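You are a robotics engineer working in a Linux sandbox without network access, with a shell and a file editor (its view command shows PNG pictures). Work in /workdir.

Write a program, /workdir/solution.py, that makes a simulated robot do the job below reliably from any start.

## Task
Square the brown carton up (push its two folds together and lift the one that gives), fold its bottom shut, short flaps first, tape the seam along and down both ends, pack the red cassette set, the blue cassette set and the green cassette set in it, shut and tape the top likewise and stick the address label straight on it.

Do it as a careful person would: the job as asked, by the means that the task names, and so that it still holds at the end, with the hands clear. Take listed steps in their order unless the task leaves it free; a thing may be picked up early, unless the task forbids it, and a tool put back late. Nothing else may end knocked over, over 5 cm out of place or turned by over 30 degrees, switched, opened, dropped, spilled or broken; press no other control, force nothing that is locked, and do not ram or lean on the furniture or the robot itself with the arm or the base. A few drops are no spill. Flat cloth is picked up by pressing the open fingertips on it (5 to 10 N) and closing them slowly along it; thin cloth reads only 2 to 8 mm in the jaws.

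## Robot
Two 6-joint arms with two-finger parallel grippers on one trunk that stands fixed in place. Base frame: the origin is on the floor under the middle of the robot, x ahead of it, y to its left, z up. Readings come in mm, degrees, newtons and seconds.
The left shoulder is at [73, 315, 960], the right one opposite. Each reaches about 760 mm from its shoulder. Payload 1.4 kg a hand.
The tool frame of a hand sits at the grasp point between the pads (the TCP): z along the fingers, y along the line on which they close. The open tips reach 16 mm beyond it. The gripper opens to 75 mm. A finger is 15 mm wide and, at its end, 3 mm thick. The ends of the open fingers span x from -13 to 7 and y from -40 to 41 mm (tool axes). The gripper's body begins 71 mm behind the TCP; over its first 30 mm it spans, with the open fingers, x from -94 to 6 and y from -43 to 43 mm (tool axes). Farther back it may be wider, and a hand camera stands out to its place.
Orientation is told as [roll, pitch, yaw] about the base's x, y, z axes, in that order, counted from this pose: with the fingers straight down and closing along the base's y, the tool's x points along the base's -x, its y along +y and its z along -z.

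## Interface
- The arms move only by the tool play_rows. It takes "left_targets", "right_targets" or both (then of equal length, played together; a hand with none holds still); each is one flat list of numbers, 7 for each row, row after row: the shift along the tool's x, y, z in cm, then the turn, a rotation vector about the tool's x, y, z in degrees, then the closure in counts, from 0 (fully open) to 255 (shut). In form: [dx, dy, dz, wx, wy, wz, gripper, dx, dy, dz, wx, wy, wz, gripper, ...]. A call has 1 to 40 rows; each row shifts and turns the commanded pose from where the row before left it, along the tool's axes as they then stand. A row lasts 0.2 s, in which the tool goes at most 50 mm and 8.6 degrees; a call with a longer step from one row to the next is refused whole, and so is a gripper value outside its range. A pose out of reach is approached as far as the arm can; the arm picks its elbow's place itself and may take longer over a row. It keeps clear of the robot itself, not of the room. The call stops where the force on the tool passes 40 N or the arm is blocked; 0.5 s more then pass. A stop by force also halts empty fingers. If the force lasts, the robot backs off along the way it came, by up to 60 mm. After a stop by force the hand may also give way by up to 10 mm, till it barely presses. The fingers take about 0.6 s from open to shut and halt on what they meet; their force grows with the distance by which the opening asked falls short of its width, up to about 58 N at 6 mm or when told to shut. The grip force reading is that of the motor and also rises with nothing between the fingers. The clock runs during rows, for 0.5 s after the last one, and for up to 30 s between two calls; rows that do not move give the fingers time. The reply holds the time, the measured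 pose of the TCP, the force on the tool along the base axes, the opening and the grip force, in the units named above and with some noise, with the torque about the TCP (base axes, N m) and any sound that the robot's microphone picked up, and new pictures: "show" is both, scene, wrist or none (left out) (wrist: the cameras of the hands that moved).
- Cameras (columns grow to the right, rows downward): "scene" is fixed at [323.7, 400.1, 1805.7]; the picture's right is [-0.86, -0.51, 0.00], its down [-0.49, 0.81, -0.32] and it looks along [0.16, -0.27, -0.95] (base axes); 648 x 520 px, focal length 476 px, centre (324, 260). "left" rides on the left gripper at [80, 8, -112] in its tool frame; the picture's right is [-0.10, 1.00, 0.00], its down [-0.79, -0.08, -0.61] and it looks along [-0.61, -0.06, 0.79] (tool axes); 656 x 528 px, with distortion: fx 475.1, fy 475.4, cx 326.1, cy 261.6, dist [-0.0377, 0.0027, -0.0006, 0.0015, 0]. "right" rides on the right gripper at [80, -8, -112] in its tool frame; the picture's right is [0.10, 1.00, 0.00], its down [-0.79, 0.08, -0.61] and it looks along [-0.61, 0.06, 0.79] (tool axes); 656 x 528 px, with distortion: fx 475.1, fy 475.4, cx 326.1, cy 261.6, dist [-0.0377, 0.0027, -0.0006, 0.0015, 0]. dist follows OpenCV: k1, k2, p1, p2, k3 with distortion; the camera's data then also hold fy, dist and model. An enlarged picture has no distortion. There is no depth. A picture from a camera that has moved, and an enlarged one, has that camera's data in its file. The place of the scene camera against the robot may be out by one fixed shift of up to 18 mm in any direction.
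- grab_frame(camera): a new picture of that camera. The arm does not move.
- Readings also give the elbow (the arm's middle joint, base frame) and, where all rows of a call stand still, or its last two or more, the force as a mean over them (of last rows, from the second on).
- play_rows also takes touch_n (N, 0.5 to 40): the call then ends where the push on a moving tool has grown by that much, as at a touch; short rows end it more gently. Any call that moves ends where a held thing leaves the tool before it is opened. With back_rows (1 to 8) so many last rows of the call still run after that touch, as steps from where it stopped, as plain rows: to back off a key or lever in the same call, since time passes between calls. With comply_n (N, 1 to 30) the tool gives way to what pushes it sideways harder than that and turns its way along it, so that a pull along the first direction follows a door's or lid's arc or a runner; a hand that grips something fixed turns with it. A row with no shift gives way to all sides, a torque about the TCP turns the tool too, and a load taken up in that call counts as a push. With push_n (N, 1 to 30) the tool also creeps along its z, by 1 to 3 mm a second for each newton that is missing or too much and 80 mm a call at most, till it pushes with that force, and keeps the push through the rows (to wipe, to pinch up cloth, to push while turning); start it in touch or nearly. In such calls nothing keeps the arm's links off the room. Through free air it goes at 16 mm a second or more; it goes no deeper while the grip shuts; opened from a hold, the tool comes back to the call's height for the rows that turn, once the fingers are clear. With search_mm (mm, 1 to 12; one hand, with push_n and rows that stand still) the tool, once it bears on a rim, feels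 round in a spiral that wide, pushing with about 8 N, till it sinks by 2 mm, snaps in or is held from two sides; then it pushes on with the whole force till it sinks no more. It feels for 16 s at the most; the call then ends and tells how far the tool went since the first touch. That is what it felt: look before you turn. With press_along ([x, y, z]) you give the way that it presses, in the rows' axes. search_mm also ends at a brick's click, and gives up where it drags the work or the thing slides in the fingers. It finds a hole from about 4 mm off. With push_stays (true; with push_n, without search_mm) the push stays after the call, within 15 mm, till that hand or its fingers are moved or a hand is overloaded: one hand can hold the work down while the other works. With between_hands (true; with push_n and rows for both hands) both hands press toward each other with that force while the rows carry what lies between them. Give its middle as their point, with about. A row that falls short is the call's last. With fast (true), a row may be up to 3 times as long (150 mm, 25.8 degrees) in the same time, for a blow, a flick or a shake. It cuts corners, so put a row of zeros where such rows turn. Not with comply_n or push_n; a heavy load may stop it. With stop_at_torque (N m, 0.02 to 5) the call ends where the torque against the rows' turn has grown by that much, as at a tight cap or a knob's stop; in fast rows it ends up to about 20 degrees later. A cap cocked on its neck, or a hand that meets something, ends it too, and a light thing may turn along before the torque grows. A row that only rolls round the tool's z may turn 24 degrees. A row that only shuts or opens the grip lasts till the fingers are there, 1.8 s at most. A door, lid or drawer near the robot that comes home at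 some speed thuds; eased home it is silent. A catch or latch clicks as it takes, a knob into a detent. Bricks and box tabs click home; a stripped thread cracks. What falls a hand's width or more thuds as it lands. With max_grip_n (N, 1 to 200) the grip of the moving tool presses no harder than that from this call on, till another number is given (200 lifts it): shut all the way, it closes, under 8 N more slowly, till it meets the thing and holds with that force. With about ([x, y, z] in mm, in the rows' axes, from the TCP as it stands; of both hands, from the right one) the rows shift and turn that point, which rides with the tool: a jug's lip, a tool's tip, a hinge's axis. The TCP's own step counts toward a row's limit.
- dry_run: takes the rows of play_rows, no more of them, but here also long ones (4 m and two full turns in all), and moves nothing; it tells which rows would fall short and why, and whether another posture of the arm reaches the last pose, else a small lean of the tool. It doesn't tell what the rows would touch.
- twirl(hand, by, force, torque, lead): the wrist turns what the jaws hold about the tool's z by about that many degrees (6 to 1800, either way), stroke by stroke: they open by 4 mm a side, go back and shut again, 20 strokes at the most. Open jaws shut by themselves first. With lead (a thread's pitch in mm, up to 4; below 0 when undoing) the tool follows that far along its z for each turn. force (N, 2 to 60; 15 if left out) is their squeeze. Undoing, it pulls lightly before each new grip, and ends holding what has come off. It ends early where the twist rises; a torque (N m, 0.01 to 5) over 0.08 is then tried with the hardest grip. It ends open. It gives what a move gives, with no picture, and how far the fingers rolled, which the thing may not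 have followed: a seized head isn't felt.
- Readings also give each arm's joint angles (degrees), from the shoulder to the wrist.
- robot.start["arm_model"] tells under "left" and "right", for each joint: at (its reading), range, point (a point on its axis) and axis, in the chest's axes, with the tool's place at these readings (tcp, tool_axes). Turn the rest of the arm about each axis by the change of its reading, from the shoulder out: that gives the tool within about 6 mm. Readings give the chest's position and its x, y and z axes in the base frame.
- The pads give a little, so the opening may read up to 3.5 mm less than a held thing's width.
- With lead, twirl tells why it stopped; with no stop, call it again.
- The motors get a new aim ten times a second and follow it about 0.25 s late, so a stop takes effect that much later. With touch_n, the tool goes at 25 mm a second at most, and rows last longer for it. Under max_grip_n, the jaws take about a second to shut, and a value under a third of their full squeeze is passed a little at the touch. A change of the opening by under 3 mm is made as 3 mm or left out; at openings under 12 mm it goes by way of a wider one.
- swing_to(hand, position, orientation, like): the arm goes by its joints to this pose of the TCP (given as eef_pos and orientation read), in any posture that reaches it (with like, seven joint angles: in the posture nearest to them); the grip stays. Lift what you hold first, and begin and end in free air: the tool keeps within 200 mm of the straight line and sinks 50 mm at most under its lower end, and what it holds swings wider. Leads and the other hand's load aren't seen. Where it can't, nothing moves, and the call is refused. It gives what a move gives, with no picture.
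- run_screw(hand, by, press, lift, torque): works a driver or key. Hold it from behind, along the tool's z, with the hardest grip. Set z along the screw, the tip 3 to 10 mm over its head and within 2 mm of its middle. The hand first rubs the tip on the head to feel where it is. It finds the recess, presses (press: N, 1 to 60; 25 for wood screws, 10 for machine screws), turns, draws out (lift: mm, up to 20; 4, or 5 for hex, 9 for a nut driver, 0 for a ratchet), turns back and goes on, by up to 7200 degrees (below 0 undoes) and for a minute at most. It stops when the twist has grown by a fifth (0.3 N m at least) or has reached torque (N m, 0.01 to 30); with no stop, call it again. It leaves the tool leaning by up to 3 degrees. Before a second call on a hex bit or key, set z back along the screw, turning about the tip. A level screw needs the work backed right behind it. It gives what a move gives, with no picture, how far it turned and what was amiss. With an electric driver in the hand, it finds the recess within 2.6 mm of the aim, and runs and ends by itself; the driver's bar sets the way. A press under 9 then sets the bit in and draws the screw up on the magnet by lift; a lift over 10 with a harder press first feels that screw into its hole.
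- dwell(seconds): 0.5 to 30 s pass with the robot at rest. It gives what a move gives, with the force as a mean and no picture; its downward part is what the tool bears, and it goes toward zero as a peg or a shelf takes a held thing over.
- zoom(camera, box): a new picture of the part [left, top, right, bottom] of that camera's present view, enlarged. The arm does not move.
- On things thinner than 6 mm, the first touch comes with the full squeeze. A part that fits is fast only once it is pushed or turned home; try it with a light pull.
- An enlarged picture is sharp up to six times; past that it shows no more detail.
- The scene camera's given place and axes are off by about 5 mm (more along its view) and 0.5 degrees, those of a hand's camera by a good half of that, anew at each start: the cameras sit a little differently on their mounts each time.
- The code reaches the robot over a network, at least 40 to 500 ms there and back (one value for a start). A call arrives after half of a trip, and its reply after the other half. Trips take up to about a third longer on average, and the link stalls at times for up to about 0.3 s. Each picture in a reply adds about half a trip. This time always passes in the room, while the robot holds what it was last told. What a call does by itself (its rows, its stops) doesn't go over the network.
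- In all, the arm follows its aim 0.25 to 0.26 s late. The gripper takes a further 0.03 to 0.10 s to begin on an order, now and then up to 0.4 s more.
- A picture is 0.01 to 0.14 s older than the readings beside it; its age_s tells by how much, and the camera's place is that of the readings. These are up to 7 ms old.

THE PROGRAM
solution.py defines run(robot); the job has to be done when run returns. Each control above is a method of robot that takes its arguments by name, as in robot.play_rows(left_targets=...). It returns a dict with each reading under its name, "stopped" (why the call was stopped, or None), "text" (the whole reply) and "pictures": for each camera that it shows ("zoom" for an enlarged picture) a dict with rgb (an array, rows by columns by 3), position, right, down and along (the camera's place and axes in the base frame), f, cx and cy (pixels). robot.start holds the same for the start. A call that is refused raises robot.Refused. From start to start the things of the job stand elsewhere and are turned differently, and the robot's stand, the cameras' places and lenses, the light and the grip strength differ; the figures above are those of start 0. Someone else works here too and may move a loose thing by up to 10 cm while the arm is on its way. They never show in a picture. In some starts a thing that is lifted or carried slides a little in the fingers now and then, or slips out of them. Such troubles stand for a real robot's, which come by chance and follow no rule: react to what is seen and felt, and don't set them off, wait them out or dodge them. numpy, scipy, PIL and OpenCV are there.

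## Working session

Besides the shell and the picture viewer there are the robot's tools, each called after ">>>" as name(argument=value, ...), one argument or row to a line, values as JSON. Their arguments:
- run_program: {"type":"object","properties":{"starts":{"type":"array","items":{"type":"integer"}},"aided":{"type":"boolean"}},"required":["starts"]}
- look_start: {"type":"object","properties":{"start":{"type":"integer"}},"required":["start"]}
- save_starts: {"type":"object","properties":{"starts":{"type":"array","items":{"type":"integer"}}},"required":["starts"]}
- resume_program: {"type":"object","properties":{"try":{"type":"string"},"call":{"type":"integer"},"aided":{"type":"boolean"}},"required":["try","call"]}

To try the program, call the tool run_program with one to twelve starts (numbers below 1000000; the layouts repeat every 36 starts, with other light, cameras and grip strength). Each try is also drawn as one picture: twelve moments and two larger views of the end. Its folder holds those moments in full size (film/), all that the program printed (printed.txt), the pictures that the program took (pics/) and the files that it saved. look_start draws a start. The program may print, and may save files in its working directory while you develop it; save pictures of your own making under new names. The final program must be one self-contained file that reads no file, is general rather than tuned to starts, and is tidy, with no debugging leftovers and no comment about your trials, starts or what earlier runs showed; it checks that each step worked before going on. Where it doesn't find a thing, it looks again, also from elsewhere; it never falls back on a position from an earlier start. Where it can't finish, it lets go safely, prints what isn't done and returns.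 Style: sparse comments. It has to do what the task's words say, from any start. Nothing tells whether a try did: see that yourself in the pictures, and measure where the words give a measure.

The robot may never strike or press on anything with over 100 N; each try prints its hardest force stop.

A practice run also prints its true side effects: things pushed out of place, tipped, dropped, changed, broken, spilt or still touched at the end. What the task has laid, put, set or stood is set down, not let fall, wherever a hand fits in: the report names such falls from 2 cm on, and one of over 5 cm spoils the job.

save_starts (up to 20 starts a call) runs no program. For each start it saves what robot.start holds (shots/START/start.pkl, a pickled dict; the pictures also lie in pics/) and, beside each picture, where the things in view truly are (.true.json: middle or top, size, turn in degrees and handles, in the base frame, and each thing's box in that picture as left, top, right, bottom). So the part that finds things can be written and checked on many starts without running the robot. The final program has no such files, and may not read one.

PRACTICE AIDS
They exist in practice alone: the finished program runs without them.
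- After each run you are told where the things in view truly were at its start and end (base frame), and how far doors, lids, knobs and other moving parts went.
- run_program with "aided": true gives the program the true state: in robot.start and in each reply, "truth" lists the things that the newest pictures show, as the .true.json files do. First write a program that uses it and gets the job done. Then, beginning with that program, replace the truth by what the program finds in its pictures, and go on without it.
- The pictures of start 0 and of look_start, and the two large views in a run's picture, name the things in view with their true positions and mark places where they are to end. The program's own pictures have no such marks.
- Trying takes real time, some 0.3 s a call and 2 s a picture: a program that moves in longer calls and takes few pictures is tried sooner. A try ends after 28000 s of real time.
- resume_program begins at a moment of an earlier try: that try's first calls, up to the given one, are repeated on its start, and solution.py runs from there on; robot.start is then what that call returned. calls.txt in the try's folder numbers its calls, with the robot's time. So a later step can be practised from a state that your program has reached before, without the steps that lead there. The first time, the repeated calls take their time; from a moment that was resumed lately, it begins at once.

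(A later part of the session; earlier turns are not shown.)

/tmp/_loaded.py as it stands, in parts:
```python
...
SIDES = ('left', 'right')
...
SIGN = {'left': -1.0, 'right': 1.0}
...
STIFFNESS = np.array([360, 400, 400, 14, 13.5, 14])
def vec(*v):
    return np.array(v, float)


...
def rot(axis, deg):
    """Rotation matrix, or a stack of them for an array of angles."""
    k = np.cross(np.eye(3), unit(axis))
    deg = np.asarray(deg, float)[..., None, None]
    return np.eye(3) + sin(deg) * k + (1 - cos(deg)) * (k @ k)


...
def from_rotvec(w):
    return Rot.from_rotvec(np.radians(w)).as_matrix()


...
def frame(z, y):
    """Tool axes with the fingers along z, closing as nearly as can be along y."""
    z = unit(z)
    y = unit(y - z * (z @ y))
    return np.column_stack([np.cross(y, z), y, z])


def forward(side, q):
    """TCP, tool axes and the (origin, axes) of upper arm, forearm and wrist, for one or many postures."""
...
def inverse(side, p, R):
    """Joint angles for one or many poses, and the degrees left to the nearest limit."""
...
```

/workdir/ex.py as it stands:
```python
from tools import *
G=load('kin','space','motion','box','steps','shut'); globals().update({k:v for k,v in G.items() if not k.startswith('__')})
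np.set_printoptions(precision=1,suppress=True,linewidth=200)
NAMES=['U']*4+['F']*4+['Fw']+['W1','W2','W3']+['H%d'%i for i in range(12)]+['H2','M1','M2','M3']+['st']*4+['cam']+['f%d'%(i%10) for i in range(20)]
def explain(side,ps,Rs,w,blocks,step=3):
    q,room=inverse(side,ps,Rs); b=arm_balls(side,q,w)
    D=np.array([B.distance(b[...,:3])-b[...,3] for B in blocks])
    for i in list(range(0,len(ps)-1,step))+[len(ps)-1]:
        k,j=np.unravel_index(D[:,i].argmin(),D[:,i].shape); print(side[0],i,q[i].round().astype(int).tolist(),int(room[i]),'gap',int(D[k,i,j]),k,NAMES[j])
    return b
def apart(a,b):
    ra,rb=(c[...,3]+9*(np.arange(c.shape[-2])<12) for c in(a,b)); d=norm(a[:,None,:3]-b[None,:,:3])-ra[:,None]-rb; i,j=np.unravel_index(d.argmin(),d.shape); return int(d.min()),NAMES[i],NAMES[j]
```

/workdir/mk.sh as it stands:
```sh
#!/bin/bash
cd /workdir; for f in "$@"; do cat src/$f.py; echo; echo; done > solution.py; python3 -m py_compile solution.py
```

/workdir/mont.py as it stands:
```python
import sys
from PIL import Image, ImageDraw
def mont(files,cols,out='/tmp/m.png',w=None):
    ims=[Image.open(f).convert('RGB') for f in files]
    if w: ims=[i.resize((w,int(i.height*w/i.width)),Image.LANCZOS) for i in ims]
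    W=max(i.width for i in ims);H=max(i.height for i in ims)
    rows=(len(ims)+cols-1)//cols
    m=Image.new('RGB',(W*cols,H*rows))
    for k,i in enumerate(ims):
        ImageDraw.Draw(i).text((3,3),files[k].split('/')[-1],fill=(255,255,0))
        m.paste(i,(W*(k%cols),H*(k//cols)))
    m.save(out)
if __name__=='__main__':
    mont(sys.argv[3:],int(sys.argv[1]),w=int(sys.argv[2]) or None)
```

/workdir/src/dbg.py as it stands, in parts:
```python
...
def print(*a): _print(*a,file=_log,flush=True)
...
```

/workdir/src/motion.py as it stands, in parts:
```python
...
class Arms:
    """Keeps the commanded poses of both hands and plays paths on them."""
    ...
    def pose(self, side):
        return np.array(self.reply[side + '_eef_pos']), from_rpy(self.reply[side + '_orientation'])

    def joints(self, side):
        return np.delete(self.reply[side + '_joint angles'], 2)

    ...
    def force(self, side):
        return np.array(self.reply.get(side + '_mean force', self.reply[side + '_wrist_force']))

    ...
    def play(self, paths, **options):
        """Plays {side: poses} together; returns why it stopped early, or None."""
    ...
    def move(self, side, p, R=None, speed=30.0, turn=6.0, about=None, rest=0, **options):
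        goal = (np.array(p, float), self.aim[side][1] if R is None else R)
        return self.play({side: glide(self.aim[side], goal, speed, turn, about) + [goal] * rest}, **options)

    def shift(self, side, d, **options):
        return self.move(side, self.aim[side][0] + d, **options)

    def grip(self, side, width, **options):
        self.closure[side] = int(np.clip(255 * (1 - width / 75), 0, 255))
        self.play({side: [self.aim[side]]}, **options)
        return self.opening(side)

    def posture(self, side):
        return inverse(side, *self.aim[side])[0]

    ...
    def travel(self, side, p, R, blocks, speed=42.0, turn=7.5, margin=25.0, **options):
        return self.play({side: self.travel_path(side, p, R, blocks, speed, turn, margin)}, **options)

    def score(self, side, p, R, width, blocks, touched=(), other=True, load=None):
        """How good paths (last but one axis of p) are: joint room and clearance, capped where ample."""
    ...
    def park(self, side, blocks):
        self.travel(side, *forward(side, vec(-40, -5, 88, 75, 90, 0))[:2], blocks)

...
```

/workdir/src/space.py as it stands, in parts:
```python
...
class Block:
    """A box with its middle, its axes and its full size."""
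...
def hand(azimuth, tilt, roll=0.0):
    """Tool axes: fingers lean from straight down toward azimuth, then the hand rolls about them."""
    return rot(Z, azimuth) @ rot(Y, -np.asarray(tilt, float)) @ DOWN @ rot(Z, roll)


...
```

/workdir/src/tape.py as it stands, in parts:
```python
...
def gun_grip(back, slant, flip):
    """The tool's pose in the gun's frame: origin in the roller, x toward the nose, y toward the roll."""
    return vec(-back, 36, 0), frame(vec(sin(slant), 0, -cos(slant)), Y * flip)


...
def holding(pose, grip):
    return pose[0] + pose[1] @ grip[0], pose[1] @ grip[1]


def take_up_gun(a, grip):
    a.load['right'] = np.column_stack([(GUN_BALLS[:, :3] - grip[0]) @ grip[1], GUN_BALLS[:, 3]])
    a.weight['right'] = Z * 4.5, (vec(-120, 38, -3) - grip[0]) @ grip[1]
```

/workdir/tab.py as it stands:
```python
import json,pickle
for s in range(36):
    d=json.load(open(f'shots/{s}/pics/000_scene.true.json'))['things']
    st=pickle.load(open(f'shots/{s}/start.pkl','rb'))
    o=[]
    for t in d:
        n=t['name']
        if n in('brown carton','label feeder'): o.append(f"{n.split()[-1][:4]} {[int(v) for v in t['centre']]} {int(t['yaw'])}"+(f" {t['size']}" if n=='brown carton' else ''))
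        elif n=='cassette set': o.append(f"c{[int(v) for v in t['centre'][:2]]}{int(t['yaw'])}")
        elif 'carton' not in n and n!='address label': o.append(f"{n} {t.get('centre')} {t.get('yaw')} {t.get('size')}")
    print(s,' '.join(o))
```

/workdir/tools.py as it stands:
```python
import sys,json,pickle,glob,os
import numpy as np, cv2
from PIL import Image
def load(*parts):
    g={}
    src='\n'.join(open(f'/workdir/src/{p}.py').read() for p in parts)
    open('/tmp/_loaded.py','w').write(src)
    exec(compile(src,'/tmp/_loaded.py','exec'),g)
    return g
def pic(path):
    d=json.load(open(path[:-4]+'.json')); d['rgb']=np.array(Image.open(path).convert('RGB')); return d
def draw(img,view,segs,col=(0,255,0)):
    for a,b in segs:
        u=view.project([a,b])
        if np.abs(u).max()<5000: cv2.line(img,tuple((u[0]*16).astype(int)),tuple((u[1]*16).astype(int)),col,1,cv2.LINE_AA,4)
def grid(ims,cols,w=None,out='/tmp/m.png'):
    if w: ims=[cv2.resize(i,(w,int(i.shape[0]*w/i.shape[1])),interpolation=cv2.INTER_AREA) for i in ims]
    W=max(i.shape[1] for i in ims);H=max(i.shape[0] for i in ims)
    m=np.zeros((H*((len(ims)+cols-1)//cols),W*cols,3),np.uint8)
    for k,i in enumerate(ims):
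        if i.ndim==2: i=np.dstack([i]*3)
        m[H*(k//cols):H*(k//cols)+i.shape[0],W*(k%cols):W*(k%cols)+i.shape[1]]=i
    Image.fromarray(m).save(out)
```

View /tmp/m.png

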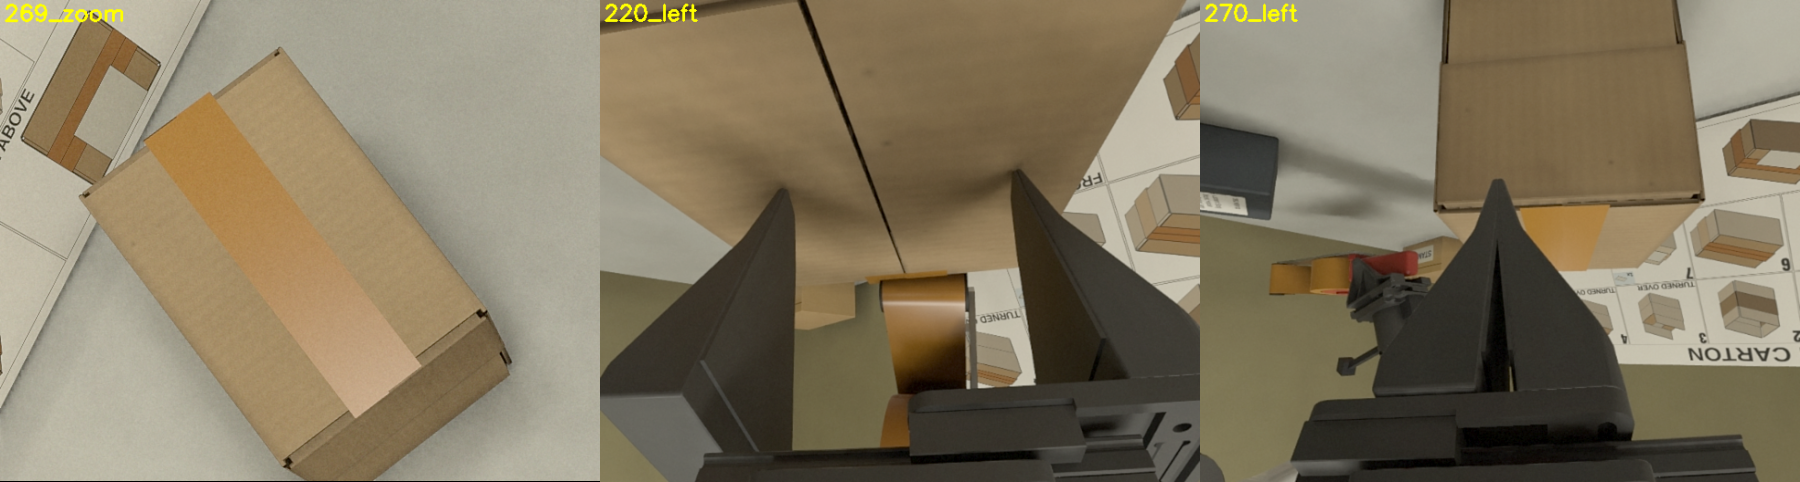

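```bash
cd /workdir; cat > src/x7.py <<'E'
def run(robot):
    a=Arms(robot); low=Block((600,0,740),0,(1200,2400,170)); leaf=Block((850,0,870),0,(500,900,290))
    T=robot.start.get('truth') or [dict(name='cassette set',centre=[334,405,776],yaw=-81),dict(name='red tape gun',centre=[538,-452,769],yaw=-99)]
    for s in SIDES: a.park(s,[low,leaf])
    T=T+(robot.grab_frame(camera='scene').get('truth') or [])
    best=None
    for t in T:
        if t['name']=='cassette set':
            for s in(1,-1):
                R=rot(Z,t['yaw'])@frame(-Z,Y*s); p=vec(*t['centre'])+Z*15; room=min(inverse('left',p,R)[1],inverse('left',p+Z*120,R)[1])
                if best is None or room>best[0]: best=room,p,R
    _,p,R=best; a.closure['left']=50; a.travel('left',p+Z*90,R,[low]); a.move('left',p,speed=15); a.grip('left',0,max_grip_n=50); a.shift('left',Z*120)
    a.load['left']=np.array([[0,0,15,68.]])
    t=[t for t in T if t['name']=='red tape gun'][0]
    gun=(vec(*t['centre'])+rot(Z,t['yaw'])@vec(142,-51,0),rot(Z,t['yaw'])); g=gun_grip(178,18,-1); p,R=holding(gun,g)
    a.closure['right']=70; a.travel('right',p+Z*90,R,[low]); a.move('right',p,speed=15); a.grip('right',0,max_grip_n=200); take_up_gun(a,g); a.shift('right',Z*110,speed=10)
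    rng=np.random.default_rng(int(abs(t['centre'][0]))); out=[]
    for s,count in(('left',48),('right',40)):
        n=0
        while n<count:
            p=vec(rng.uniform(230,600),-SIGN[s]*rng.uniform(-100,450),rng.uniform(880,1150)); R=hand(rng.uniform(-50,130)*SIGN[s],rng.uniform(0,100),rng.uniform(-110,110))
            if a.score(s,p[None,None],R[None,None],30,[low,leaf],load=a.load[s])[0]<11: continue
            if n and np.abs(inverse(s,p,R)[0]-a.posture(s)).max()>100: continue
            try: a.travel(s,p,R,[low,leaf],speed=46,turn=8)
            except Trouble: continue
            a.play({s:[a.aim[s]]*2},show='scene'); n+=1
            tr=[t for t in a.reply.get('truth',[]) if t['name']==('cassette set' if s=='left' else 'red tape gun') and t['centre'][2]>800]
            out.append((s,a.pose(s),a.command[s],tr,a.force(s),a.reply[s+'_wrist_torque'],a.joints(s)))
        a.travel(s,*forward(s,vec(-40,-5,88,45,90,0))[:2],[low,leaf])
    pickle.dump(out,open('flex.pkl','wb'))
E
./mk.sh kin space motion box steps shut tape dbg x7 && time python3 fake.py 13; python3 tab.py | cut -c1-150 | head -12
```

```text
0 cart [515, 100, 742] -90 [200.0, 96.0, 4.0] c[440, 303]75 c[551, 343]-7 c[500, 453]-170 feed [481, -280, 777] -90
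1 cart [506, -178, 742] -76 [200.0, 96.0, 4.0] c[363, -212]-79 c[665, 12]102 c[513, 108]-135 feed [464, -549, 777] -78
2 cart [332, 62, 742] -83 [200.0, 96.0, 4.0] c[292, 254]-165 c[414, 362]10 c[336, 498]-124
3 cart [409, 80, 742] -81 [200.0, 96.0, 4.0] c[423, 222]-180 c[484, 311]-7 c[551, 417]-30 feed [382, -313, 777] -75
4 cart [406, -96, 742] 17 [200.0, 96.0, 4.0] c[507, 121]-166 c[522, 195]177 c[324, 311]40 feed [394, -421, 777] -102 red tape gun [576.0, -428.0, 769.
5 cart [437, 33, 742] -3 [200.0, 96.0, 4.0] c[431, 241]172 c[541, 329]86 c[377, 378]-100 feed [387, -207, 777] -101
6 cart [478, 142, 742] -105 [200.0, 96.0, 4.0] c[486, 301]6 c[508, 391]-14 c[370, 483]64 feed [398, -166, 777] -112
7 c[532, 156]-6 c[611, 258]-171 c[463, 408]-111 feed [443, -398, 777] -112
8 cart [465, 146, 742] -150 [200.0, 96.0, 4.0] c[276, 320]-85 c[501, 380]121 c[346, 448]-25
9 cart [380, 98, 742] -86 [200.0, 96.0, 4.0] c[518, 291]-29 c[512, 481]123 c[387, 351]-68 feed [375, -261, 777] -87
10 cart [515, 100, 742] -90 [200.0, 96.0, 4.0] c[570, 335]9 c[392, 260]41 c[571, 432]152 feed [481, -280, 777] -90
11 cart [497, 55, 742] -79 [200.0, 96.0, 4.0] c[456, 328]-143 c[584, 310]128 c[626, 459]-24 feed [423, -277, 777] -88 red tape gun [638.0, -336.0, 769
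real	0m5.934s
user	0m5.660s
sys	0m0.355s
```

>>> run_program(
  starts=[13,4,5],
  aided=true,
)

```text
start 13: the program ran to its end; ended at 387 s after 189 calls; force stops 0; side effects: post gun is still touched; picture: runs/052_start13/film.png
truly, at the start (base frame, mm): brown carton middle [487.0, 71.0, 742.0], turned -88.0 degrees; cassette set middle [334.0, 405.0, 776.0], turned -81.0 degrees; brown carton inside top [444.0, 70.0, 813.0], turned -88.0 degrees; cassette set middle [346.0, 212.0, 776.0], turned 174.0 degrees; cassette set middle [508.0, 344.0, 776.0], turned -116.0 degrees; address label middle [305.0, -424.0, 815.0], turned -71.0 degrees; brown carton back bottom flap middle [408.0, -72.0, 751.0], turned to 0.0 degrees (shut 90.0, open 0.0); brown carton front bottom flap middle [403.0, 68.0, 742.0], turned to 0.0 degrees (shut 90.0, open 0.0); brown carton left bottom flap middle [406.0, 98.0, 748.0], turned to 0.0 degrees (shut 90.0, open 0.0); brown carton back wall middle [492.0, -68.0, 751.0], turned to 178.0 degrees (shut 90.0, open 0.0); brown carton left wall middle [485.0, 102.0, 748.0], turned to 2.0 degrees (shut 90.0, open 0.0); brown carton back top flap middle [576.0, -65.0, 751.0], turned to 0.0 degrees (shut 90.0, open 0.0); brown carton front top flap middle [570.0, 75.0, 742.0], turned to 0.0 degrees (shut 90.0, open 0.0); brown carton left top flap middle [565.0, 105.0, 748.0], turned to 0.0 degrees (shut 90.0, open 0.0); label feeder middle [330.0, -416.0, 777.0], turned -71.0 degrees
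truly, at the end (base frame, mm): brown carton middle [497.0, 62.0, 742.0], turned -85.0 degrees; cassette set middle [367.0, 66.0, 783.0], turned 107.0 degrees; brown carton inside top [455.0, 58.0, 814.0], turned -85.0 degrees; cassette set middle [346.0, 212.0, 776.0], turned 174.0 degrees; cassette set middle [508.0, 344.0, 776.0], turned -116.0 degrees; address label middle [305.0, -424.0, 815.0], turned -71.0 degrees; red tape gun middle [349.0, -561.0, 1062.0], turned 131.0 degrees; label feeder middle [330.0, -416.0, 777.0], turned -71.0 degrees
truly, parts that move: brown carton back bottom flap turns from 90 (shut) to 0 (open) degrees: 0 at the start, 0 to 0 on the way, 0 at the end; brown carton front bottom flap turns from 90 (shut) to 0 (open) degrees: 0 at the start, 0 to 0 on the way, -0 at the end; brown carton left bottom flap turns from 90 (shut) to 0 (open) degrees: 0 at the start, 0 to 0.5 on the way, 0.5 at the end; brown carton back wall turns from 90 (shut) to 0 (open) degrees: 178 at the start, 178 to 178 on the way, 178 at the end; brown carton left wall turns from 90 (shut) to 0 (open) degrees: 2 at the start, 2 to 2 on the way, 2 at the end; brown carton back top flap turns from 90 (shut) to 0 (open) degrees: 0 at the start, 0 to 0 on the way, 0 at the end; brown carton front top flap turns from 90 (shut) to 0 (open) degrees: 0 at the start, 0 to 0 on the way, 0 at the end; brown carton left top flap turns from 90 (shut) to 0 (open) degrees: 0 at the start, 0 to 0 on the way, 0 at the end

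start 4: the program ran to its end; ended at 462 s after 189 calls; force stops 0; side effects: post gun is still touched; picture: runs/052_start4/film.png
truly, at the start (base frame, mm): brown carton middle [406.0, -96.0, 742.0], turned 17.0 degrees; cassette set middle [507.0, 121.0, 776.0], turned -166.0 degrees; brown carton inside top [418.0, -136.0, 813.0], turned 17.0 degrees; cassette set middle [522.0, 195.0, 776.0], turned 177.0 degrees; cassette set middle [324.0, 311.0, 776.0], turned 40.0 degrees; address label middle [369.0, -415.0, 815.0], turned -102.0 degrees; brown carton left bottom flap middle [401.0, -181.0, 748.0], turned to 0.0 degrees (shut 90.0, open 0.0); brown carton left wall middle [377.0, -104.0, 748.0], turned to 2.0 degrees (shut 90.0, open 0.0); brown carton front bottom flap middle [430.0, -176.0, 742.0], turned to 0.0 degrees (shut 90.0, open 0.0); brown carton left top flap middle [354.0, -28.0, 748.0], turned to 0.0 degrees (shut 90.0, open 0.0); brown carton front top flap middle [381.0, -15.0, 742.0], turned to 0.0 degrees (shut 90.0, open 0.0); label feeder middle [394.0, -421.0, 777.0], turned -102.0 degrees; brown carton back bottom flap middle [564.0, -135.0, 751.0], turned to 0.0 degrees (shut 90.0, open 0.0); brown carton back wall middle [540.0, -55.0, 751.0], turned to 178.0 degrees (shut 90.0, open 0.0); brown carton back top flap middle [515.0, 26.0, 751.0], turned to 0.0 degrees (shut 90.0, open 0.0); red tape gun middle [576.0, -428.0, 769.0], turned -94.0 degrees
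truly, at the end (base frame, mm): 
truly, parts that move: brown carton left bottom flap turns from 90 (shut) to 0 (open) degrees: 0 at the start, 0 to 0 on the way, 0 at the end; brown carton left wall turns from 90 (shut) to 0 (open) degrees: 2 at the start, 2 to 2 on the way, 2 at the end; brown carton front bottom flap turns from 90 (shut) to 0 (open) degrees: 0 at the start, 0 to 0 on the way, 0 at the end; brown carton left top flap turns from 90 (shut) to 0 (open) degrees: 0 at the start, 0 to 0 on the way, 0 at the end; brown carton front top flap turns from 90 (shut) to 0 (open) degrees: 0 at the start, 0 to 0 on the way, 0 at the end; brown carton back bottom flap turns from 90 (shut) to 0 (open) degrees: 0 at the start, 0 to 0 on the way, 0 at the end; brown carton back wall turns from 90 (shut) to 0 (open) degrees: 178 at the start, 178 to 178 on the way, 178 at the end; brown carton back top flap turns from 90 (shut) to 0 (open) degrees: 0 at the start, 0 to 0 on the way, 0 at the end

start 5: the program ran to its end; ended at 457 s after 189 calls; force stops 0; side effects: post gun is still touched; picture: runs/052_start5/film.png
truly, at the start (base frame, mm): brown carton middle [437.0, 33.0, 742.0], turned -3.0 degrees; cassette set middle [431.0, 241.0, 776.0], turned 172.0 degrees; brown carton inside top [435.0, -9.0, 813.0], turned -3.0 degrees; cassette set middle [541.0, 329.0, 776.0], turned 86.0 degrees; cassette set middle [377.0, 378.0, 776.0], turned -100.0 degrees; address label middle [362.0, -202.0, 815.0], turned -101.0 degrees; brown carton left bottom flap middle [403.0, -45.0, 748.0], turned to 0.0 degrees (shut 90.0, open 0.0); brown carton left wall middle [406.0, 35.0, 748.0], turned to 2.0 degrees (shut 90.0, open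 0.0); brown carton front bottom flap middle [432.0, -50.0, 742.0], turned to 0.0 degrees (shut 90.0, open 0.0); brown carton left top flap middle [410.0, 115.0, 748.0], turned to 0.0 degrees (shut 90.0, open 0.0); label feeder middle [387.0, -207.0, 777.0], turned -101.0 degrees; brown carton front top flap middle [441.0, 117.0, 742.0], turned to 0.0 degrees (shut 90.0, open 0.0); brown carton back bottom flap middle [572.0, -57.0, 751.0], turned to 0.0 degrees (shut 90.0, open 0.0); brown carton back wall middle [576.0, 26.0, 751.0], turned to 178.0 degrees (shut 90.0, open 0.0); brown carton back top flap middle [580.0, 110.0, 751.0], turned to 0.0 degrees (shut 90.0, open 0.0)
truly, at the end (base frame, mm): cassette set middle [431.0, 241.0, 776.0], turned 172.0 degrees; brown carton inside top [435.0, -9.0, 813.0], turned -3.0 degrees; cassette set middle [541.0, 329.0, 776.0], turned 86.0 degrees; cassette set middle [422.0, 436.0, 758.0], turned -130.0 degrees; address label middle [362.0, -202.0, 815.0], turned -101.0 degrees; red tape gun middle [341.0, -564.0, 1083.0], turned 139.0 degrees
truly, parts that move: brown carton left bottom flap turns from 90 (shut) to 0 (open) degrees: 0 at the start, 0 to 0 on the way, 0 at the end; brown carton left wall turns from 90 (shut) to 0 (open) degrees: 2 at the start, 2 to 2 on the way, 2 at the end; brown carton front bottom flap turns from 90 (shut) to 0 (open) degrees: 0 at the start, 0 to 0 on the way, 0 at the end; brown carton left top flap turns from 90 (shut) to 0 (open) degrees: 0 at the start, 0 to 0 on the way, 0 at the end; brown carton front top flap turns from 90 (shut) to 0 (open) degrees: 0 at the start, 0 to 0 on the way, 0 at the end; brown carton back bottom flap turns from 90 (shut) to 0 (open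) degrees: 0 at the start, 0 to 0 on the way, 0 at the end; brown carton back wall turns from 90 (shut) to 0 (open) degrees: 178 at the start, 178 to 178 on the way, 178 at the end; brown carton back top flap turns from 90 (shut) to 0 (open) degrees: 0 at the start, 0 to 0 on the way, 0 at the end
```

```bash
cd /workdir; cat > t5.py <<'E'
from ex import *
np.set_printoptions(precision=2)
data={}
for st in(13,4,5):
    d=pickle.load(open(f'runs/052_start{st}/flex.pkl','rb')); data[st]=d
    for s in SIDES:
        rows=[(i,r) for i,r in enumerate(d) if r[0]==s and r[3]]
        print(st,s,len(rows),'last',rows[-1][0] if rows else None)
        loc=np.array([r[1][1].T@(np.array(r[3][0]['centre'])-r[1][0]) for i,r in rows])
        print('   ',' '.join('%d:%d,%d,%d'%(i,*l.round()) for (i,r),l in zip(rows,loc))[:700])
    os.system(f'grep STOP runs/052_start{st}/log.txt | cut -c1-400')
E
python3 t5.py; cat runs/052_start13/printed.txt | head
```

```text
STOP 160.6  1114.0] left joints allow a turn about the tool's z of: [100.0, -150.0] chest position: [0.1, -0.1, 960.0] chest axes: [[1.0, 0.0, -0.0001], [0.0, 1.0, 0.0001], [0.0001, -0.0001, 1.0]] heard: thud stopped in row 7 (left hand): the held thing left the tool; the commanded pose is now the measured one
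STOP 182.6 7 right_grasp_force: 57.3 right_joint angles: [-2.9, 54.5, 0.0, 53.1, 74.7, 105.2, -83.7] right_elbow: [295.1, -312.1, 1113.1] left joints allow a turn about the tool's z of: [0.0, -90.0] chest position: [0.1, -0.1, 960.0] chest axes: [[1.0, 0.0, -0.0001], [0.0, 1.0, 0.0001], [0.0001, -0.0001, 1.0]]
STOP 115.3 , 1070.9] left joints allow a turn about the tool's z of: [50.0, -180.0] chest position: [0.3, -0.4, 960.0] chest axes: [[1.0, 0.0, -0.0001], [0.0, 1.0, 0.0001], [0.0001, -0.0001, 1.0]] heard: thud stopped in row 6 (left hand): the held thing left the tool; the commanded pose is now the measured one
13 left 35 last 34
    0:-7,1,17 1:-3,-6,26 2:-3,-5,24 3:-2,1,21 4:-2,1,21 5:5,5,25 6:-3,4,19 7:1,7,25 8:-2,-1,22 9:-2,-10,22 10:4,7,25 11:11,-1,26 12:1,-1,24 13:0,3,22 14:0,-4,27 15:7,3,28 16:3,-4,29 17:-1,-5,25 18:3,3,23 19:1,3,25 20:-5,5,19 21:-4,1,18 22:-1,-1,25 23:0,-5,21 24:2,-6,27 25:4,0,21 26:-3,0,24 27:4,3,23 28:14,-2,24 29:10,3,19 30:5,4,23 31:7,5,23 32:3,-5,26 33:11,6,29 34:13,-4,27
13 right 40 last 87
    48:54,-3,13 49:48,-23,10 50:48,-26,16 51:44,-6,21 52:49,-14,20 53:48,-14,20 54:37,-31,23 55:48,-30,17 56:47,-14,20 57:41,-12,19 58:45,-15,19 59:43,-9,19 60:48,-6,20 61:47,-11,18 62:42,-9,20 63:39,-16,19 64:49,-22,19 65:40,-19,15 66:42,-24,17 67:47,-11,21 68:46,-5,21 69:46,-3,19 70:43,0,26 71:44,-9,21 72:38,-19,15 73:56,-24,20 74:38,-24,21 75:42,-20,22 76:27,-33,26 77:46,-21,22 78:34,-25,22 79:55,-8,23 80:37,-12,22 81:44,-14,21 82:39,-16,26 83:43,-32,25 84:32,-37,25 85:45,-34,23 86:37,-21,20 87:43,-19,21
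4 left 18 last 17
    0:1,-5,16 1:-8,-3,15 2:-1,-5,19 3:3,-2,17 4:-1,-1,13 5:-2,-5,18 6:-2,-5,14 7:-6,-2,13 8:1,-3,18 9:-4,-3,14 10:-5,-2,11 11:-3,-1,12 12:-2,0,13 13:-4,-4,14 14:-3,4,10 15:-1,-1,14 16:2,-7,16 17:-4,1,11
4 right 0 last None
    
5 left 0 last None
    
5 right 40 last 87
    48:35,-17,14 49:37,-17,21 50:40,-16,25 51:36,-16,21 52:38,-20,27 53:38,-20,25 54:34,-19,24 55:42,-15,23 56:40,-14,21 57:32,-18,18 58:36,-22,25 59:37,-22,26 60:36,-21,22 61:34,-16,19 62:32,-18,23 63:34,-13,20 64:35,-16,22 65:33,-20,15 66:33,-18,16 67:33,-16,23 68:39,-19,12 69:37,-20,13 70:43,-19,15 71:35,-19,25 72:31,-20,20 73:45,-22,10 74:39,-16,19 75:42,-19,19 76:41,-19,19 77:38,-17,15 78:37,-14,15 79:42,-14,18 80:38,-17,17 81:40,-19,21 82:40,-17,19 83:42,-21,13 84:40,-17,14 85:42,-18,22 86:39,-15,18 87:38,-14,20
```

```bash
cd /workdir; ls runs/052_start4/pics | wc -l; python3 mont.py 4 480 runs/052_start4/pics/0{10,30,60,80}_scene.png runs/052_start5/pics/0{05,12,20,60}_scene.png; grep -c STOP runs/052_start*/log.txt; python3 - <<'E'
import pickle
d=pickle.load(open('/workdir/runs/052_start5/flex.pkl','rb')); print([len(r[3]) for r in d])
r=pickle.load(open('/workdir/runs/052_start5/rec.pkl','rb')); print([(x['t'],x['moved'],x['pose']['left'][0].round()) for x in r[:8]])
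E
```

```text
184
runs/052_start13/log.txt:2
runs/052_start4/log.txt:1
runs/052_start5/log.txt:0
[0, 0, 0, 0, 0, 0, 0, 0, 0, 0, 0, 0, 0, 0, 0, 0, 0, 0, 0, 0, 0, 0, 0, 0, 0, 0, 0, 0, 0, 0, 0, 0, 0, 0, 0, 0, 0, 0, 0, 0, 0, 0, 0, 0, 0, 0, 0, 0, 1, 1, 1, 1, 1, 1, 1, 1, 1, 1, 1, 1, 1, 1, 1, 1, 1, 1, 1, 1, 1, 1, 1, 1, 1, 1, 1, 1, 1, 1, 1, 1, 1, 1, 1, 1, 1, 1, 1, 1]
[(2.4, ['left'], array([ 276.,  481., 1073.])), (6.2, ['right'], array([ 276.,  481., 1073.])), (9.4, ['left'], array([378., 377., 882.])), (11.6, ['left'], array([382., 376., 792.])), (13.1, ['left'], array([378., 377., 791.])), (14.8, ['left'], array([378., 378., 912.])), (19.6, ['right'], array([378., 378., 912.])), (21.8, ['right'], array([379., 378., 912.]))]Traceback (most recent call last):
  File "/workdir/mont.py", line 14, in <module>
    mont(sys.argv[3:],int(sys.argv[1]),w=int(sys.argv[2]) or None)
    ~~~~^^^^^^^^^^^^^^^^^^^^^^^^^^^^^^^^^^^^^^^^^^^^^^^^^^^^^^^^^^
  File "/workdir/mont.py", line 4, in mont
    ims=[Image.open(f).convert('RGB') for f in files]
         ~~~~~~~~~~^^^
    fp = builtins.open(filename, "rb")
FileNotFoundError: [Errno 2] No such file or directory: 'runs/052_start4/pics/010_scene.png'
```

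View /tmp/m.png

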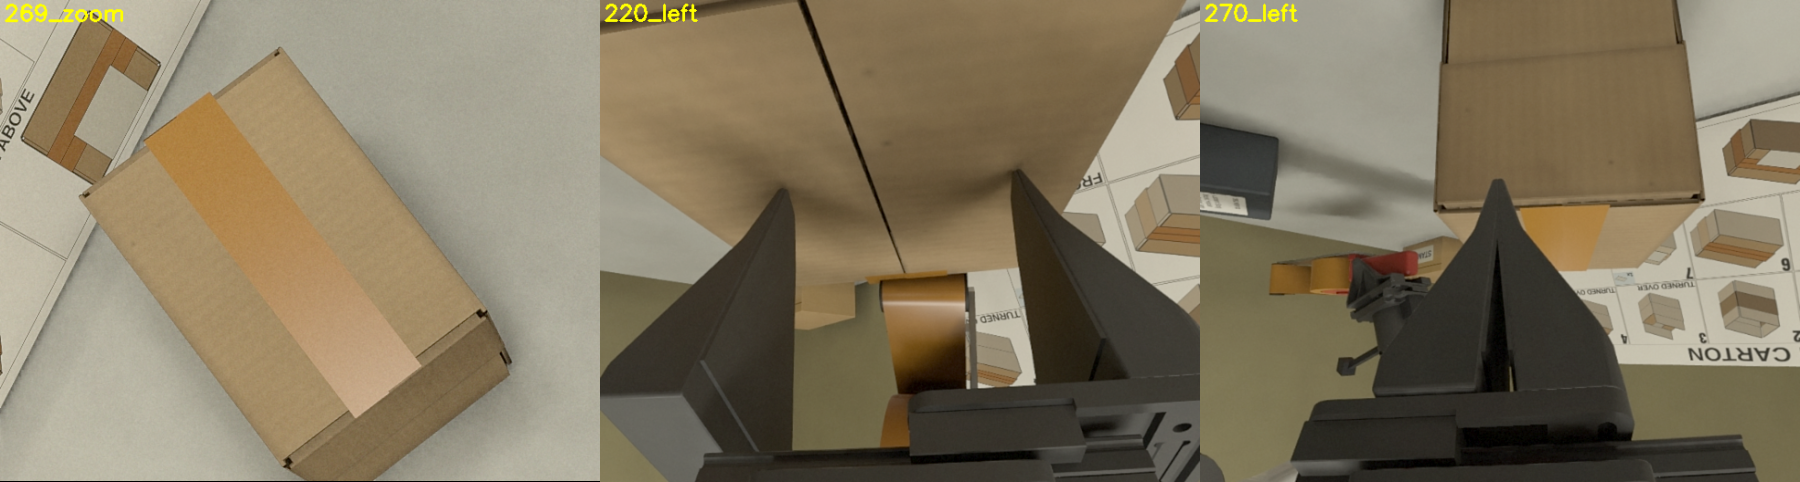

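```bash
cd /workdir; f(){ ls runs/052_start$1/pics/*_scene.png | sed -n "$2p"; }; python3 mont.py 4 480 $(f 4 2) $(f 4 20) $(f 4 23) $(f 4 70) $(f 5 1) $(f 5 2) $(f 5 3) $(f 5 70)
```

```text
(no output)
```

View /tmp/m.png

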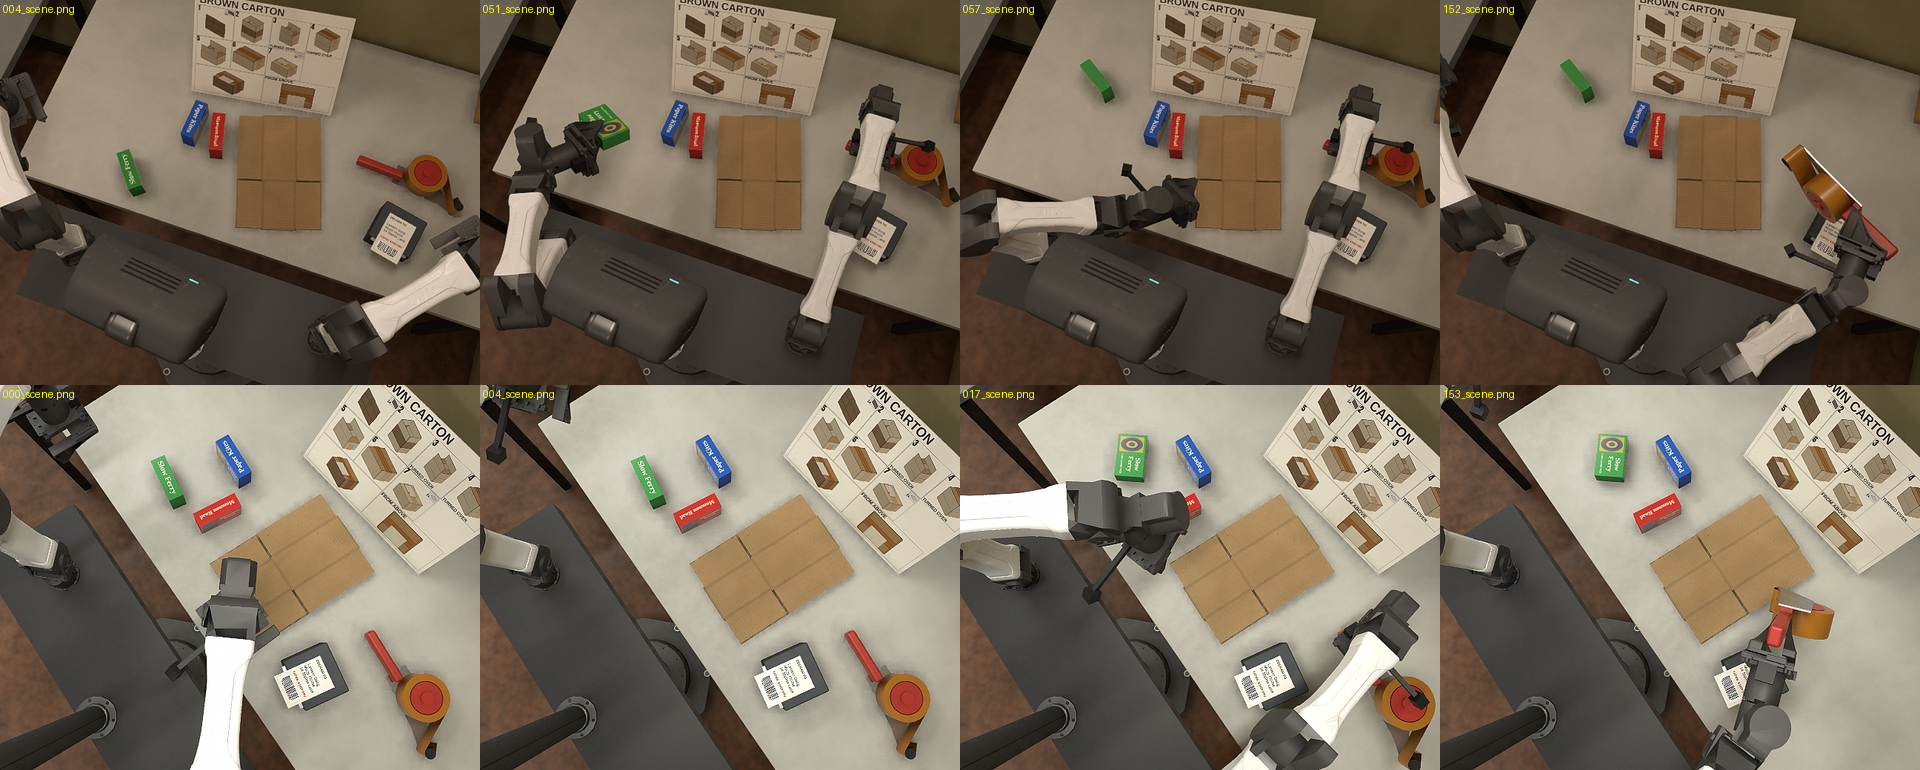

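```bash
cd /workdir; cat > t5.py <<'E'
from ex import *
np.set_printoptions(precision=2)
sets=[]
for st in(13,4,5):
    d=pickle.load(open(f'runs/052_start{st}/flex.pkl','rb'))
    for s in SIDES:
        rows=[r for r in d if r[0]==s and r[3]]
        if len(rows)<10: continue
        q=np.array([inverse(s,*r[1])[0] for r in rows]); c=np.array([r[3][0]['centre'] for r in rows]); tilt=np.array([r[3][0]['tilt'] for r in rows]); yaw=np.array([r[3][0]['yaw'] for r in rows])
        qc=np.array([inverse(s,*r[2])[0] for r in rows])
        sets.append(dict(st=st,s=s,q=q,c=c,tilt=tilt,yaw=yaw,qc=qc,F=np.array([r[4] for r in rows])))
def axes_pts(s,q):
    sg=SIGN[s]; p,R,((sh,R1),(el,R2),(wr,R3))=forward(s,q)
    R4=R3@rot(Z,-sg*(q[:,4]-90)); w2=wr+R3@vec(74,0,0)
    return [(Z*sg+0*p,sh),(R1[...,1],sh),(R2[...,1],el),(R3[...,1],wr),(-sg*R3[...,2],w2),(sg*R4[...,0],w2+R4@vec(0,0,0))],p,R
def grav(s,q,W,com,m,hc):
    A,p,R=axes_pts(s,q); out=[]
    for a,o in A:
        t=np.cross(p+R@com-o,-Z*W)+np.cross(p+R@hc-o,-Z*m); out.append((t*a).sum(-1)/1000)
    return np.array(out).T
def model(S,x,g,mode):
    s=S['s']; W,com=(4.5,vec(54,0,19)) if s=='right' else (g[12],vec(0,0,15))
    tau=grav(s,S['q'],W,com,9.0,vec(g[13],0,g[14]))
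    dq=x[:6]*('o' in mode)+g[:6]*tau*('c' in mode)+g[6:12]*np.tanh(tau/0.1)*('b' in mode)
    p,R,_=forward(s,S['q']+dq); O=R@from_rotvec(x[9:12])@np.diag([1,-1,-1.])@(rot(Z,0) if s=='left' else np.eye(3))
    return p+R@x[6:9]+x[12:15]*('w' in mode),np.degrees(np.arccos(O[:,2,2])),dq
def fit(mode):
    def res(v):
        g=v[:15]; out=[(g[12]-1.2)/.5,(g[13]+30)/10,(g[14]+100)/10]; out=[np.array(out),g[:12]/10]
        for i,S in enumerate(sets):
            x=v[15+15*i:30+15*i]; c,t,_=model(S,x,g,mode); out+=[(c-S['c']).ravel(),(t-S['tilt'])*2,x[:6]/2,x[9:12]/20,x[12:]/5]
        return np.concatenate(out)
    v=np.zeros(15+15*len(sets)); v[12:15]=1.2,-30,-100
    for i,S in enumerate(sets): v[15+15*i+6:15+15*i+9]=(0,0,20) if S['s']=='left' else (42,-17,20); v[15+15*i+10]=0 if S['s']=='left' else -18
    r=least_squares(res,v,loss='soft_l1',f_scale=2); v=r.x; print(mode,'c',v[:6],'b',v[6:12],v[12:15])
    for i,S in enumerate(sets):
        x=v[15+15*i:30+15*i]; c,t,dq=model(S,x,v[:15],mode); print('  ',S['st'],S['s'][0],'rms',(c-S['c']).std(0),round((t-S['tilt']).std(),1),'o',x[:6],'loc',x[6:9].round(),x[9:12].round(),x[12:].round(1))
    return v
if __name__=='__main__':
    for mode in('','o','oc','ob','ocb','ocbw'): fit(mode)
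E
python3 t5.py
```

```text
 c [0. 0. 0. 0. 0. 0.] b [0. 0. 0. 0. 0. 0.] [   1.2  -30.  -100. ]
   13 l rms [2.22 4.53 4.5 ] 1.5 o [0. 0. 0. 0. 0. 0.] loc [ 1.  1. 24.] [1. 3. 0.] [0. 0. 0.]
   13 r rms [3.74 5.04 6.53] 1.8 o [0. 0. 0. 0. 0. 0.] loc [ 43. -16.  20.] [  0. -17.  -0.] [0. 0. 0.]
   4 l rms [1.1  1.59 3.81] 0.8 o [0. 0. 0. 0. 0. 0.] loc [-2. -3. 14.] [-1. -1.  0.] [0. 0. 0.]
   5 r rms [2.95 3.09 3.56] 1.9 o [0. 0. 0. 0. 0. 0.] loc [ 38. -17.  19.] [  0. -23.   0.] [0. 0. 0.]
o c [0. 0. 0. 0. 0. 0.] b [0. 0. 0. 0. 0. 0.] [   1.2  -30.  -100. ]
   13 l rms [1.87 2.97 2.55] 1.5 o [-0.98  0.98 -0.63  1.75 -1.35  0.  ] loc [-2. -0. 23.] [0. 1. 0.] [0. 0. 0.]
   13 r rms [2.57 3.64 4.23] 1.2 o [ 0.07  1.18 -0.71  2.31  1.35 -0.  ] loc [ 38. -16.  19.] [ -0. -20.   0.] [0. 0. 0.]
   4 l rms [1.13 1.55 3.27] 0.6 o [-0.3  -0.34  0.76 -0.64 -1.3   0.  ] loc [-1. -1. 14.] [-1. -0. -0.] [0. 0. 0.]
   5 r rms [2.23 2.4  2.01] 1.7 o [ 1.07  0.08  0.11 -0.53  2.16  0.  ] loc [ 39. -17.  19.] [  0. -22.   0.] [0. 0. 0.]
oc c [0.   0.06 0.16 0.41 0.33 0.66] b [-0.  0.  0.  0.  0.  0.] [   1.11  -20.89 -100.02]
   13 l rms [1.65 3.01 2.28] 1.5 o [-0.99  0.6  -1.12  1.46 -1.38 -0.  ] loc [-1. -0. 24.] [ 0.  1. -0.] [-0.  0. -0.]
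   13 r rms [1.98 3.77 3.37] 1.1 o [ 0.11  0.5  -1.4   1.88  1.47 -0.  ] loc [ 39. -16.  21.] [ -0. -20.   0.] [-0.  0.  0.]
   4 l rms [1.3  1.72 3.74] 0.6 o [-0.25 -0.72  0.27 -0.89 -1.35 -0.  ] loc [-1. -0. 14.] [-1. -0.  0.] [-0. -0.  0.]
   5 r rms [2.22 2.45 2.5 ] 1.7 o [ 1.13 -0.44 -0.71 -0.92  2.26  0.  ] loc [ 39. -17.  20.] [  0. -22.   0.] [0. 0. 0.]
ob c [0. 0. 0. 0. 0. 0.] b [ 0.    0.49 -0.2   1.12 -0.08  0.49] [  1.03 -55.39 -99.28]
   13 l rms [1.88 2.98 2.51] 1.5 o [-0.98  0.54 -0.44  0.62 -1.34 -0.  ] loc [-2. -0. 23.] [ 0.  1. -0.] [ 0.  0. -0.]
   13 r rms [2.12 3.68 4.16] 1.1 o [ 0.08  0.62 -0.64  1.47  1.29 -0.  ] loc [ 38. -16.  20.] [ -0. -20.   0.] [ 0.  0. -0.]
   4 l rms [1.15 1.56 3.22] 0.6 o [-0.31 -0.79  0.94 -1.78 -1.31  0.  ] loc [-1. -1. 13.] [-1. -0.  0.] [-0.  0. -0.]
   5 r rms [2.22 2.45 2.04] 1.7 o [ 1.09 -0.36  0.14 -1.51  2.17  0.  ] loc [ 39. -17.  19.] [  0. -22.   0.] [0. 0. 0.]
ocb c [ 0.    0.06  0.11  0.59 -0.13  0.52] b [-0.   -0.06 -0.5  -0.28  0.35 -0.11] [   1.57   12.41 -108.31]
   13 l rms [1.6  3.05 2.18] 1.4 o [-1.03  0.65 -0.46  1.51 -1.54  0.  ] loc [-0. -0. 24.] [0. 1. 0.] [-0.  0. -0.]
   13 r rms [2.14 3.68 3.22] 1.2 o [ 0.12  0.56 -0.63  1.94  1.46  0.  ] loc [ 39. -16.  21.] [ -0. -20.  -0.] [ 0. -0. -0.]
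   4 l rms [1.1  1.61 3.95] 0.7 o [-0.31 -0.82  1.03 -0.88 -1.42 -0.  ] loc [-0. -1. 14.] [-1.  0. -0.] [ 0. -0.  0.]
   5 r rms [2.12 2.44 2.62] 1.7 o [ 1.13 -0.4   0.07 -0.85  2.33 -0.  ] loc [ 40. -17.  20.] [  0. -22.   0.] [0. 0. 0.]
ocbw c [0.   0.12 0.07 0.31 0.48 0.39] b [ 0.   -0.45 -0.18 -0.03  0.11 -0.38] [   1.05  -22.61 -100.23]
   13 l rms [1.38 1.74 2.11] 1.5 o [-0.57  0.27 -0.21  2.   -1.4   0.  ] loc [-1. -0. 20.] [0. 1. 0.] [ 7.  -0.4 -2.1]
   13 r rms [1.11 1.21 0.95] 1.1 o [ 0.67 -0.54  0.48  2.47  1.11  0.  ] loc [ 37. -17.  14.] [ -0. -21.  -0.] [12.4 -2.1 -2.9]
   4 l rms [0.83 1.33 1.74] 0.6 o [-0.6   0.34  0.18 -1.26 -1.6  -0.  ] loc [-1. -1. 17.] [-1.  0. -0.] [-6.2  2.2  1.7]
   5 r rms [1.51 1.94 1.68] 1.7 o [ 0.57 -0.09 -0.45 -0.83  2.07  0.  ] loc [ 39. -17.  22.] [  0. -22.   0.] [-5.5  1.9 -1. ]
```

```bash
cd /workdir; cat > t6.py <<'E'
from t5 import *
for st in(13,4,5):
    d=pickle.load(open(f'runs/052_start{st}/flex.pkl','rb'))
    for s in SIDES:
        rows=[r for r in d if r[0]==s]
        q=np.array([inverse(s,*r[1])[0] for r in rows]); qc=np.array([inverse(s,*r[2])[0] for r in rows]); dq=(q-qc)[1:]; way=np.sign(np.diff(qc,axis=0)); q=q[1:]
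        held=np.array([st!=5 and i<=(34 if st==13 else 17) for i in range(len(rows))])[1:]
        load=grav(s,q,4.5,vec(54,0,19),0,Z) if s=='right' else grav(s,q,1.2,vec(0,0,15),0,Z)*held[:,None]
        own=grav(s,q,0,Z,9,vec(-30,0,-100))
        out=[]
        for j in range(6):
            A=np.column_stack([load[:,j],own[:,j],way[:,j],np.ones(len(q))]); w=np.linalg.solve(A.T@A+np.diag([.01,.01,0,0]),A.T@dq[:,j]); out.append('%5.2f %5.2f %5.2f %5.2f (%.2f)'%(*w,(dq[:,j]-A@w).std()))
        print(st,s[0],' | '.join(out))
print(np.degrees(1/STIFFNESS))
E
python3 t6.py
```

```text
13 l  0.00  0.00 -0.03 -0.02 (0.26) |  0.30  0.08 -0.11 -0.22 (0.27) |  0.49 -0.05 -0.00  0.12 (0.25) |  5.64 -0.03 -0.23 -0.07 (0.39) |  7.52 -0.16 -0.33  0.13 (0.25) |  6.11  0.02 -0.25 -0.03 (0.36)
13 r  0.00  0.00  0.26 -1.76 (1.21) | -0.42 -0.03 -0.06  0.29 (1.29) |  0.81 -0.96 -0.26  1.57 (0.71) | -0.93  5.42 -0.73 -1.09 (3.08) |  1.01  5.06  0.08 -2.88 (1.16) |  6.65  1.90  0.32  1.75 (2.61)
4 l  0.00  0.00 -0.05  0.03 (0.16) |  0.21 -0.05 -0.08  0.03 (0.25) | -0.08 -0.09 -0.10  0.42 (0.33) |  6.63 -0.03 -0.36 -0.05 (0.34) |  6.17  0.29 -0.25  0.06 (0.18) |  1.15  0.34 -0.28  0.10 (0.25)
4 r  0.00  0.00  0.13 -1.41 (0.72) |  0.79 -0.56  0.27  0.01 (0.92) | -1.84  1.82 -0.25 -1.91 (0.65) |  9.60 -5.07 -0.33  0.58 (2.02) |  5.60 -3.40 -0.38 -2.62 (0.78) |  3.69  1.05 -0.06  1.50 (1.80)
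5 l  0.00  0.00 -0.01 -0.04 (0.21) |  0.00 -0.05 -0.08  0.09 (0.23) |  0.00 -0.13 -0.07  0.35 (0.31) |  0.00  0.15 -0.20  0.04 (0.28) |  0.00  0.16 -0.27  0.01 (0.29) |  0.00  0.23 -0.23 -0.05 (0.19)
5 r  0.00  0.00  0.06 -0.10 (0.31) | -0.10  0.19 -0.15 -0.49 (0.28) | -0.00 -0.04 -0.22  0.81 (0.33) |  4.18  0.28 -0.36 -0.38 (0.48) |  3.19  1.97 -0.15 -0.22 (0.38) |  5.46  1.56 -0.29  0.10 (0.30)
[0.16 0.14 0.14 4.09 4.24 4.09]
```

```bash
cd /workdir; python3 - <<'E'
import pickle,numpy as np
np.set_printoptions(precision=1,suppress=True)
for st in(4,13):
  r=pickle.load(open(f'/workdir/runs/052_start{st}/rec.pkl','rb'))
  for i,x in enumerate(r):
    if x['stop']:
        print(st,x['stop'])
        for y in r[i-1:i+3]: print('  ',y['t'],y['moved'],y['pose']['right'][0],y['cmd']['right'][0],y['F']['right'])
E
grep STOP runs/052_start13/log.txt | tail -1 | cut -c1-50;  grep -rh "out of reach" runs/*/log.txt runs/*/printed.txt | cut -c1-400 | sort | uniq | head -5
```

```text
4 stopped in row 6 (left hand): the held thing left the tool; the commanded pose is now the measured one
   113.1 ['left'] [ 561.9 -391.4  878.5] [ 563.8 -398.2  887.2] [ 0.2 -0.1 -4.2]
   115.3 ['left'] [ 561.8 -391.4  878.5] [ 563.8 -398.2  887.2] [-0.1 -0.7 -4.6]
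   116.7 ['left'] [ 561.6 -384.9  873.7] [ 563.8 -398.2  887.2] [-0.3  0.1 -3.7]
   120.5 ['left'] [ 561.5 -384.9  873.4] [ 563.8 -398.2  887.2] [-0.4 -0.5 -3.8]
13 stopped in row 7 (left hand): the held thing left the tool; the commanded pose is now the measured one
   158.2 ['left'] [ 527.9 -416.1  879.9] [ 528.4 -421.2  886.8] [ 0.2  0.2 -4.1]
   160.6 ['left'] [ 527.9 -416.2  879.9] [ 528.4 -421.2  886.8] [ 1.   0.1 -4.5]
   161.6 ['left'] [ 528.1 -409.9  874.8] [ 528.4 -421.2  886.8] [-0.1  0.1 -3.3]
   164.5 ['left'] [ 528.  -409.9  874.6] [ 528.4 -421.2  886.8] [-0.1  0.8 -4.1]
13 out of reach
   179.7 ['left'] [ 528.  -409.6  874. ] [ 528.4 -421.2  886.8] [-0.3  0.1 -3.7]
   182.6 ['left'] [ 528.  -409.6  873.9] [ 528.4 -421.2  886.8] [ 0.  -0.2 -3.7]
   183.6 ['left'] [ 528.  -409.6  873.9] [ 528.4 -421.2  886.8] [-0.3  0.  -4.1]
   186.5 ['left'] [ 527.8 -409.8  873.6] [ 528.4 -421.2  886.8] [ 0.3 -0.2 -3.6]
STOP 182.6 7 right_grasp_force: 57.3 right_joint a
left hand out of reach, approached as far as the arm can: row 10 (row 10: the arm would meet the other arm; short by 33.0 mm and 7.0 degrees)
```

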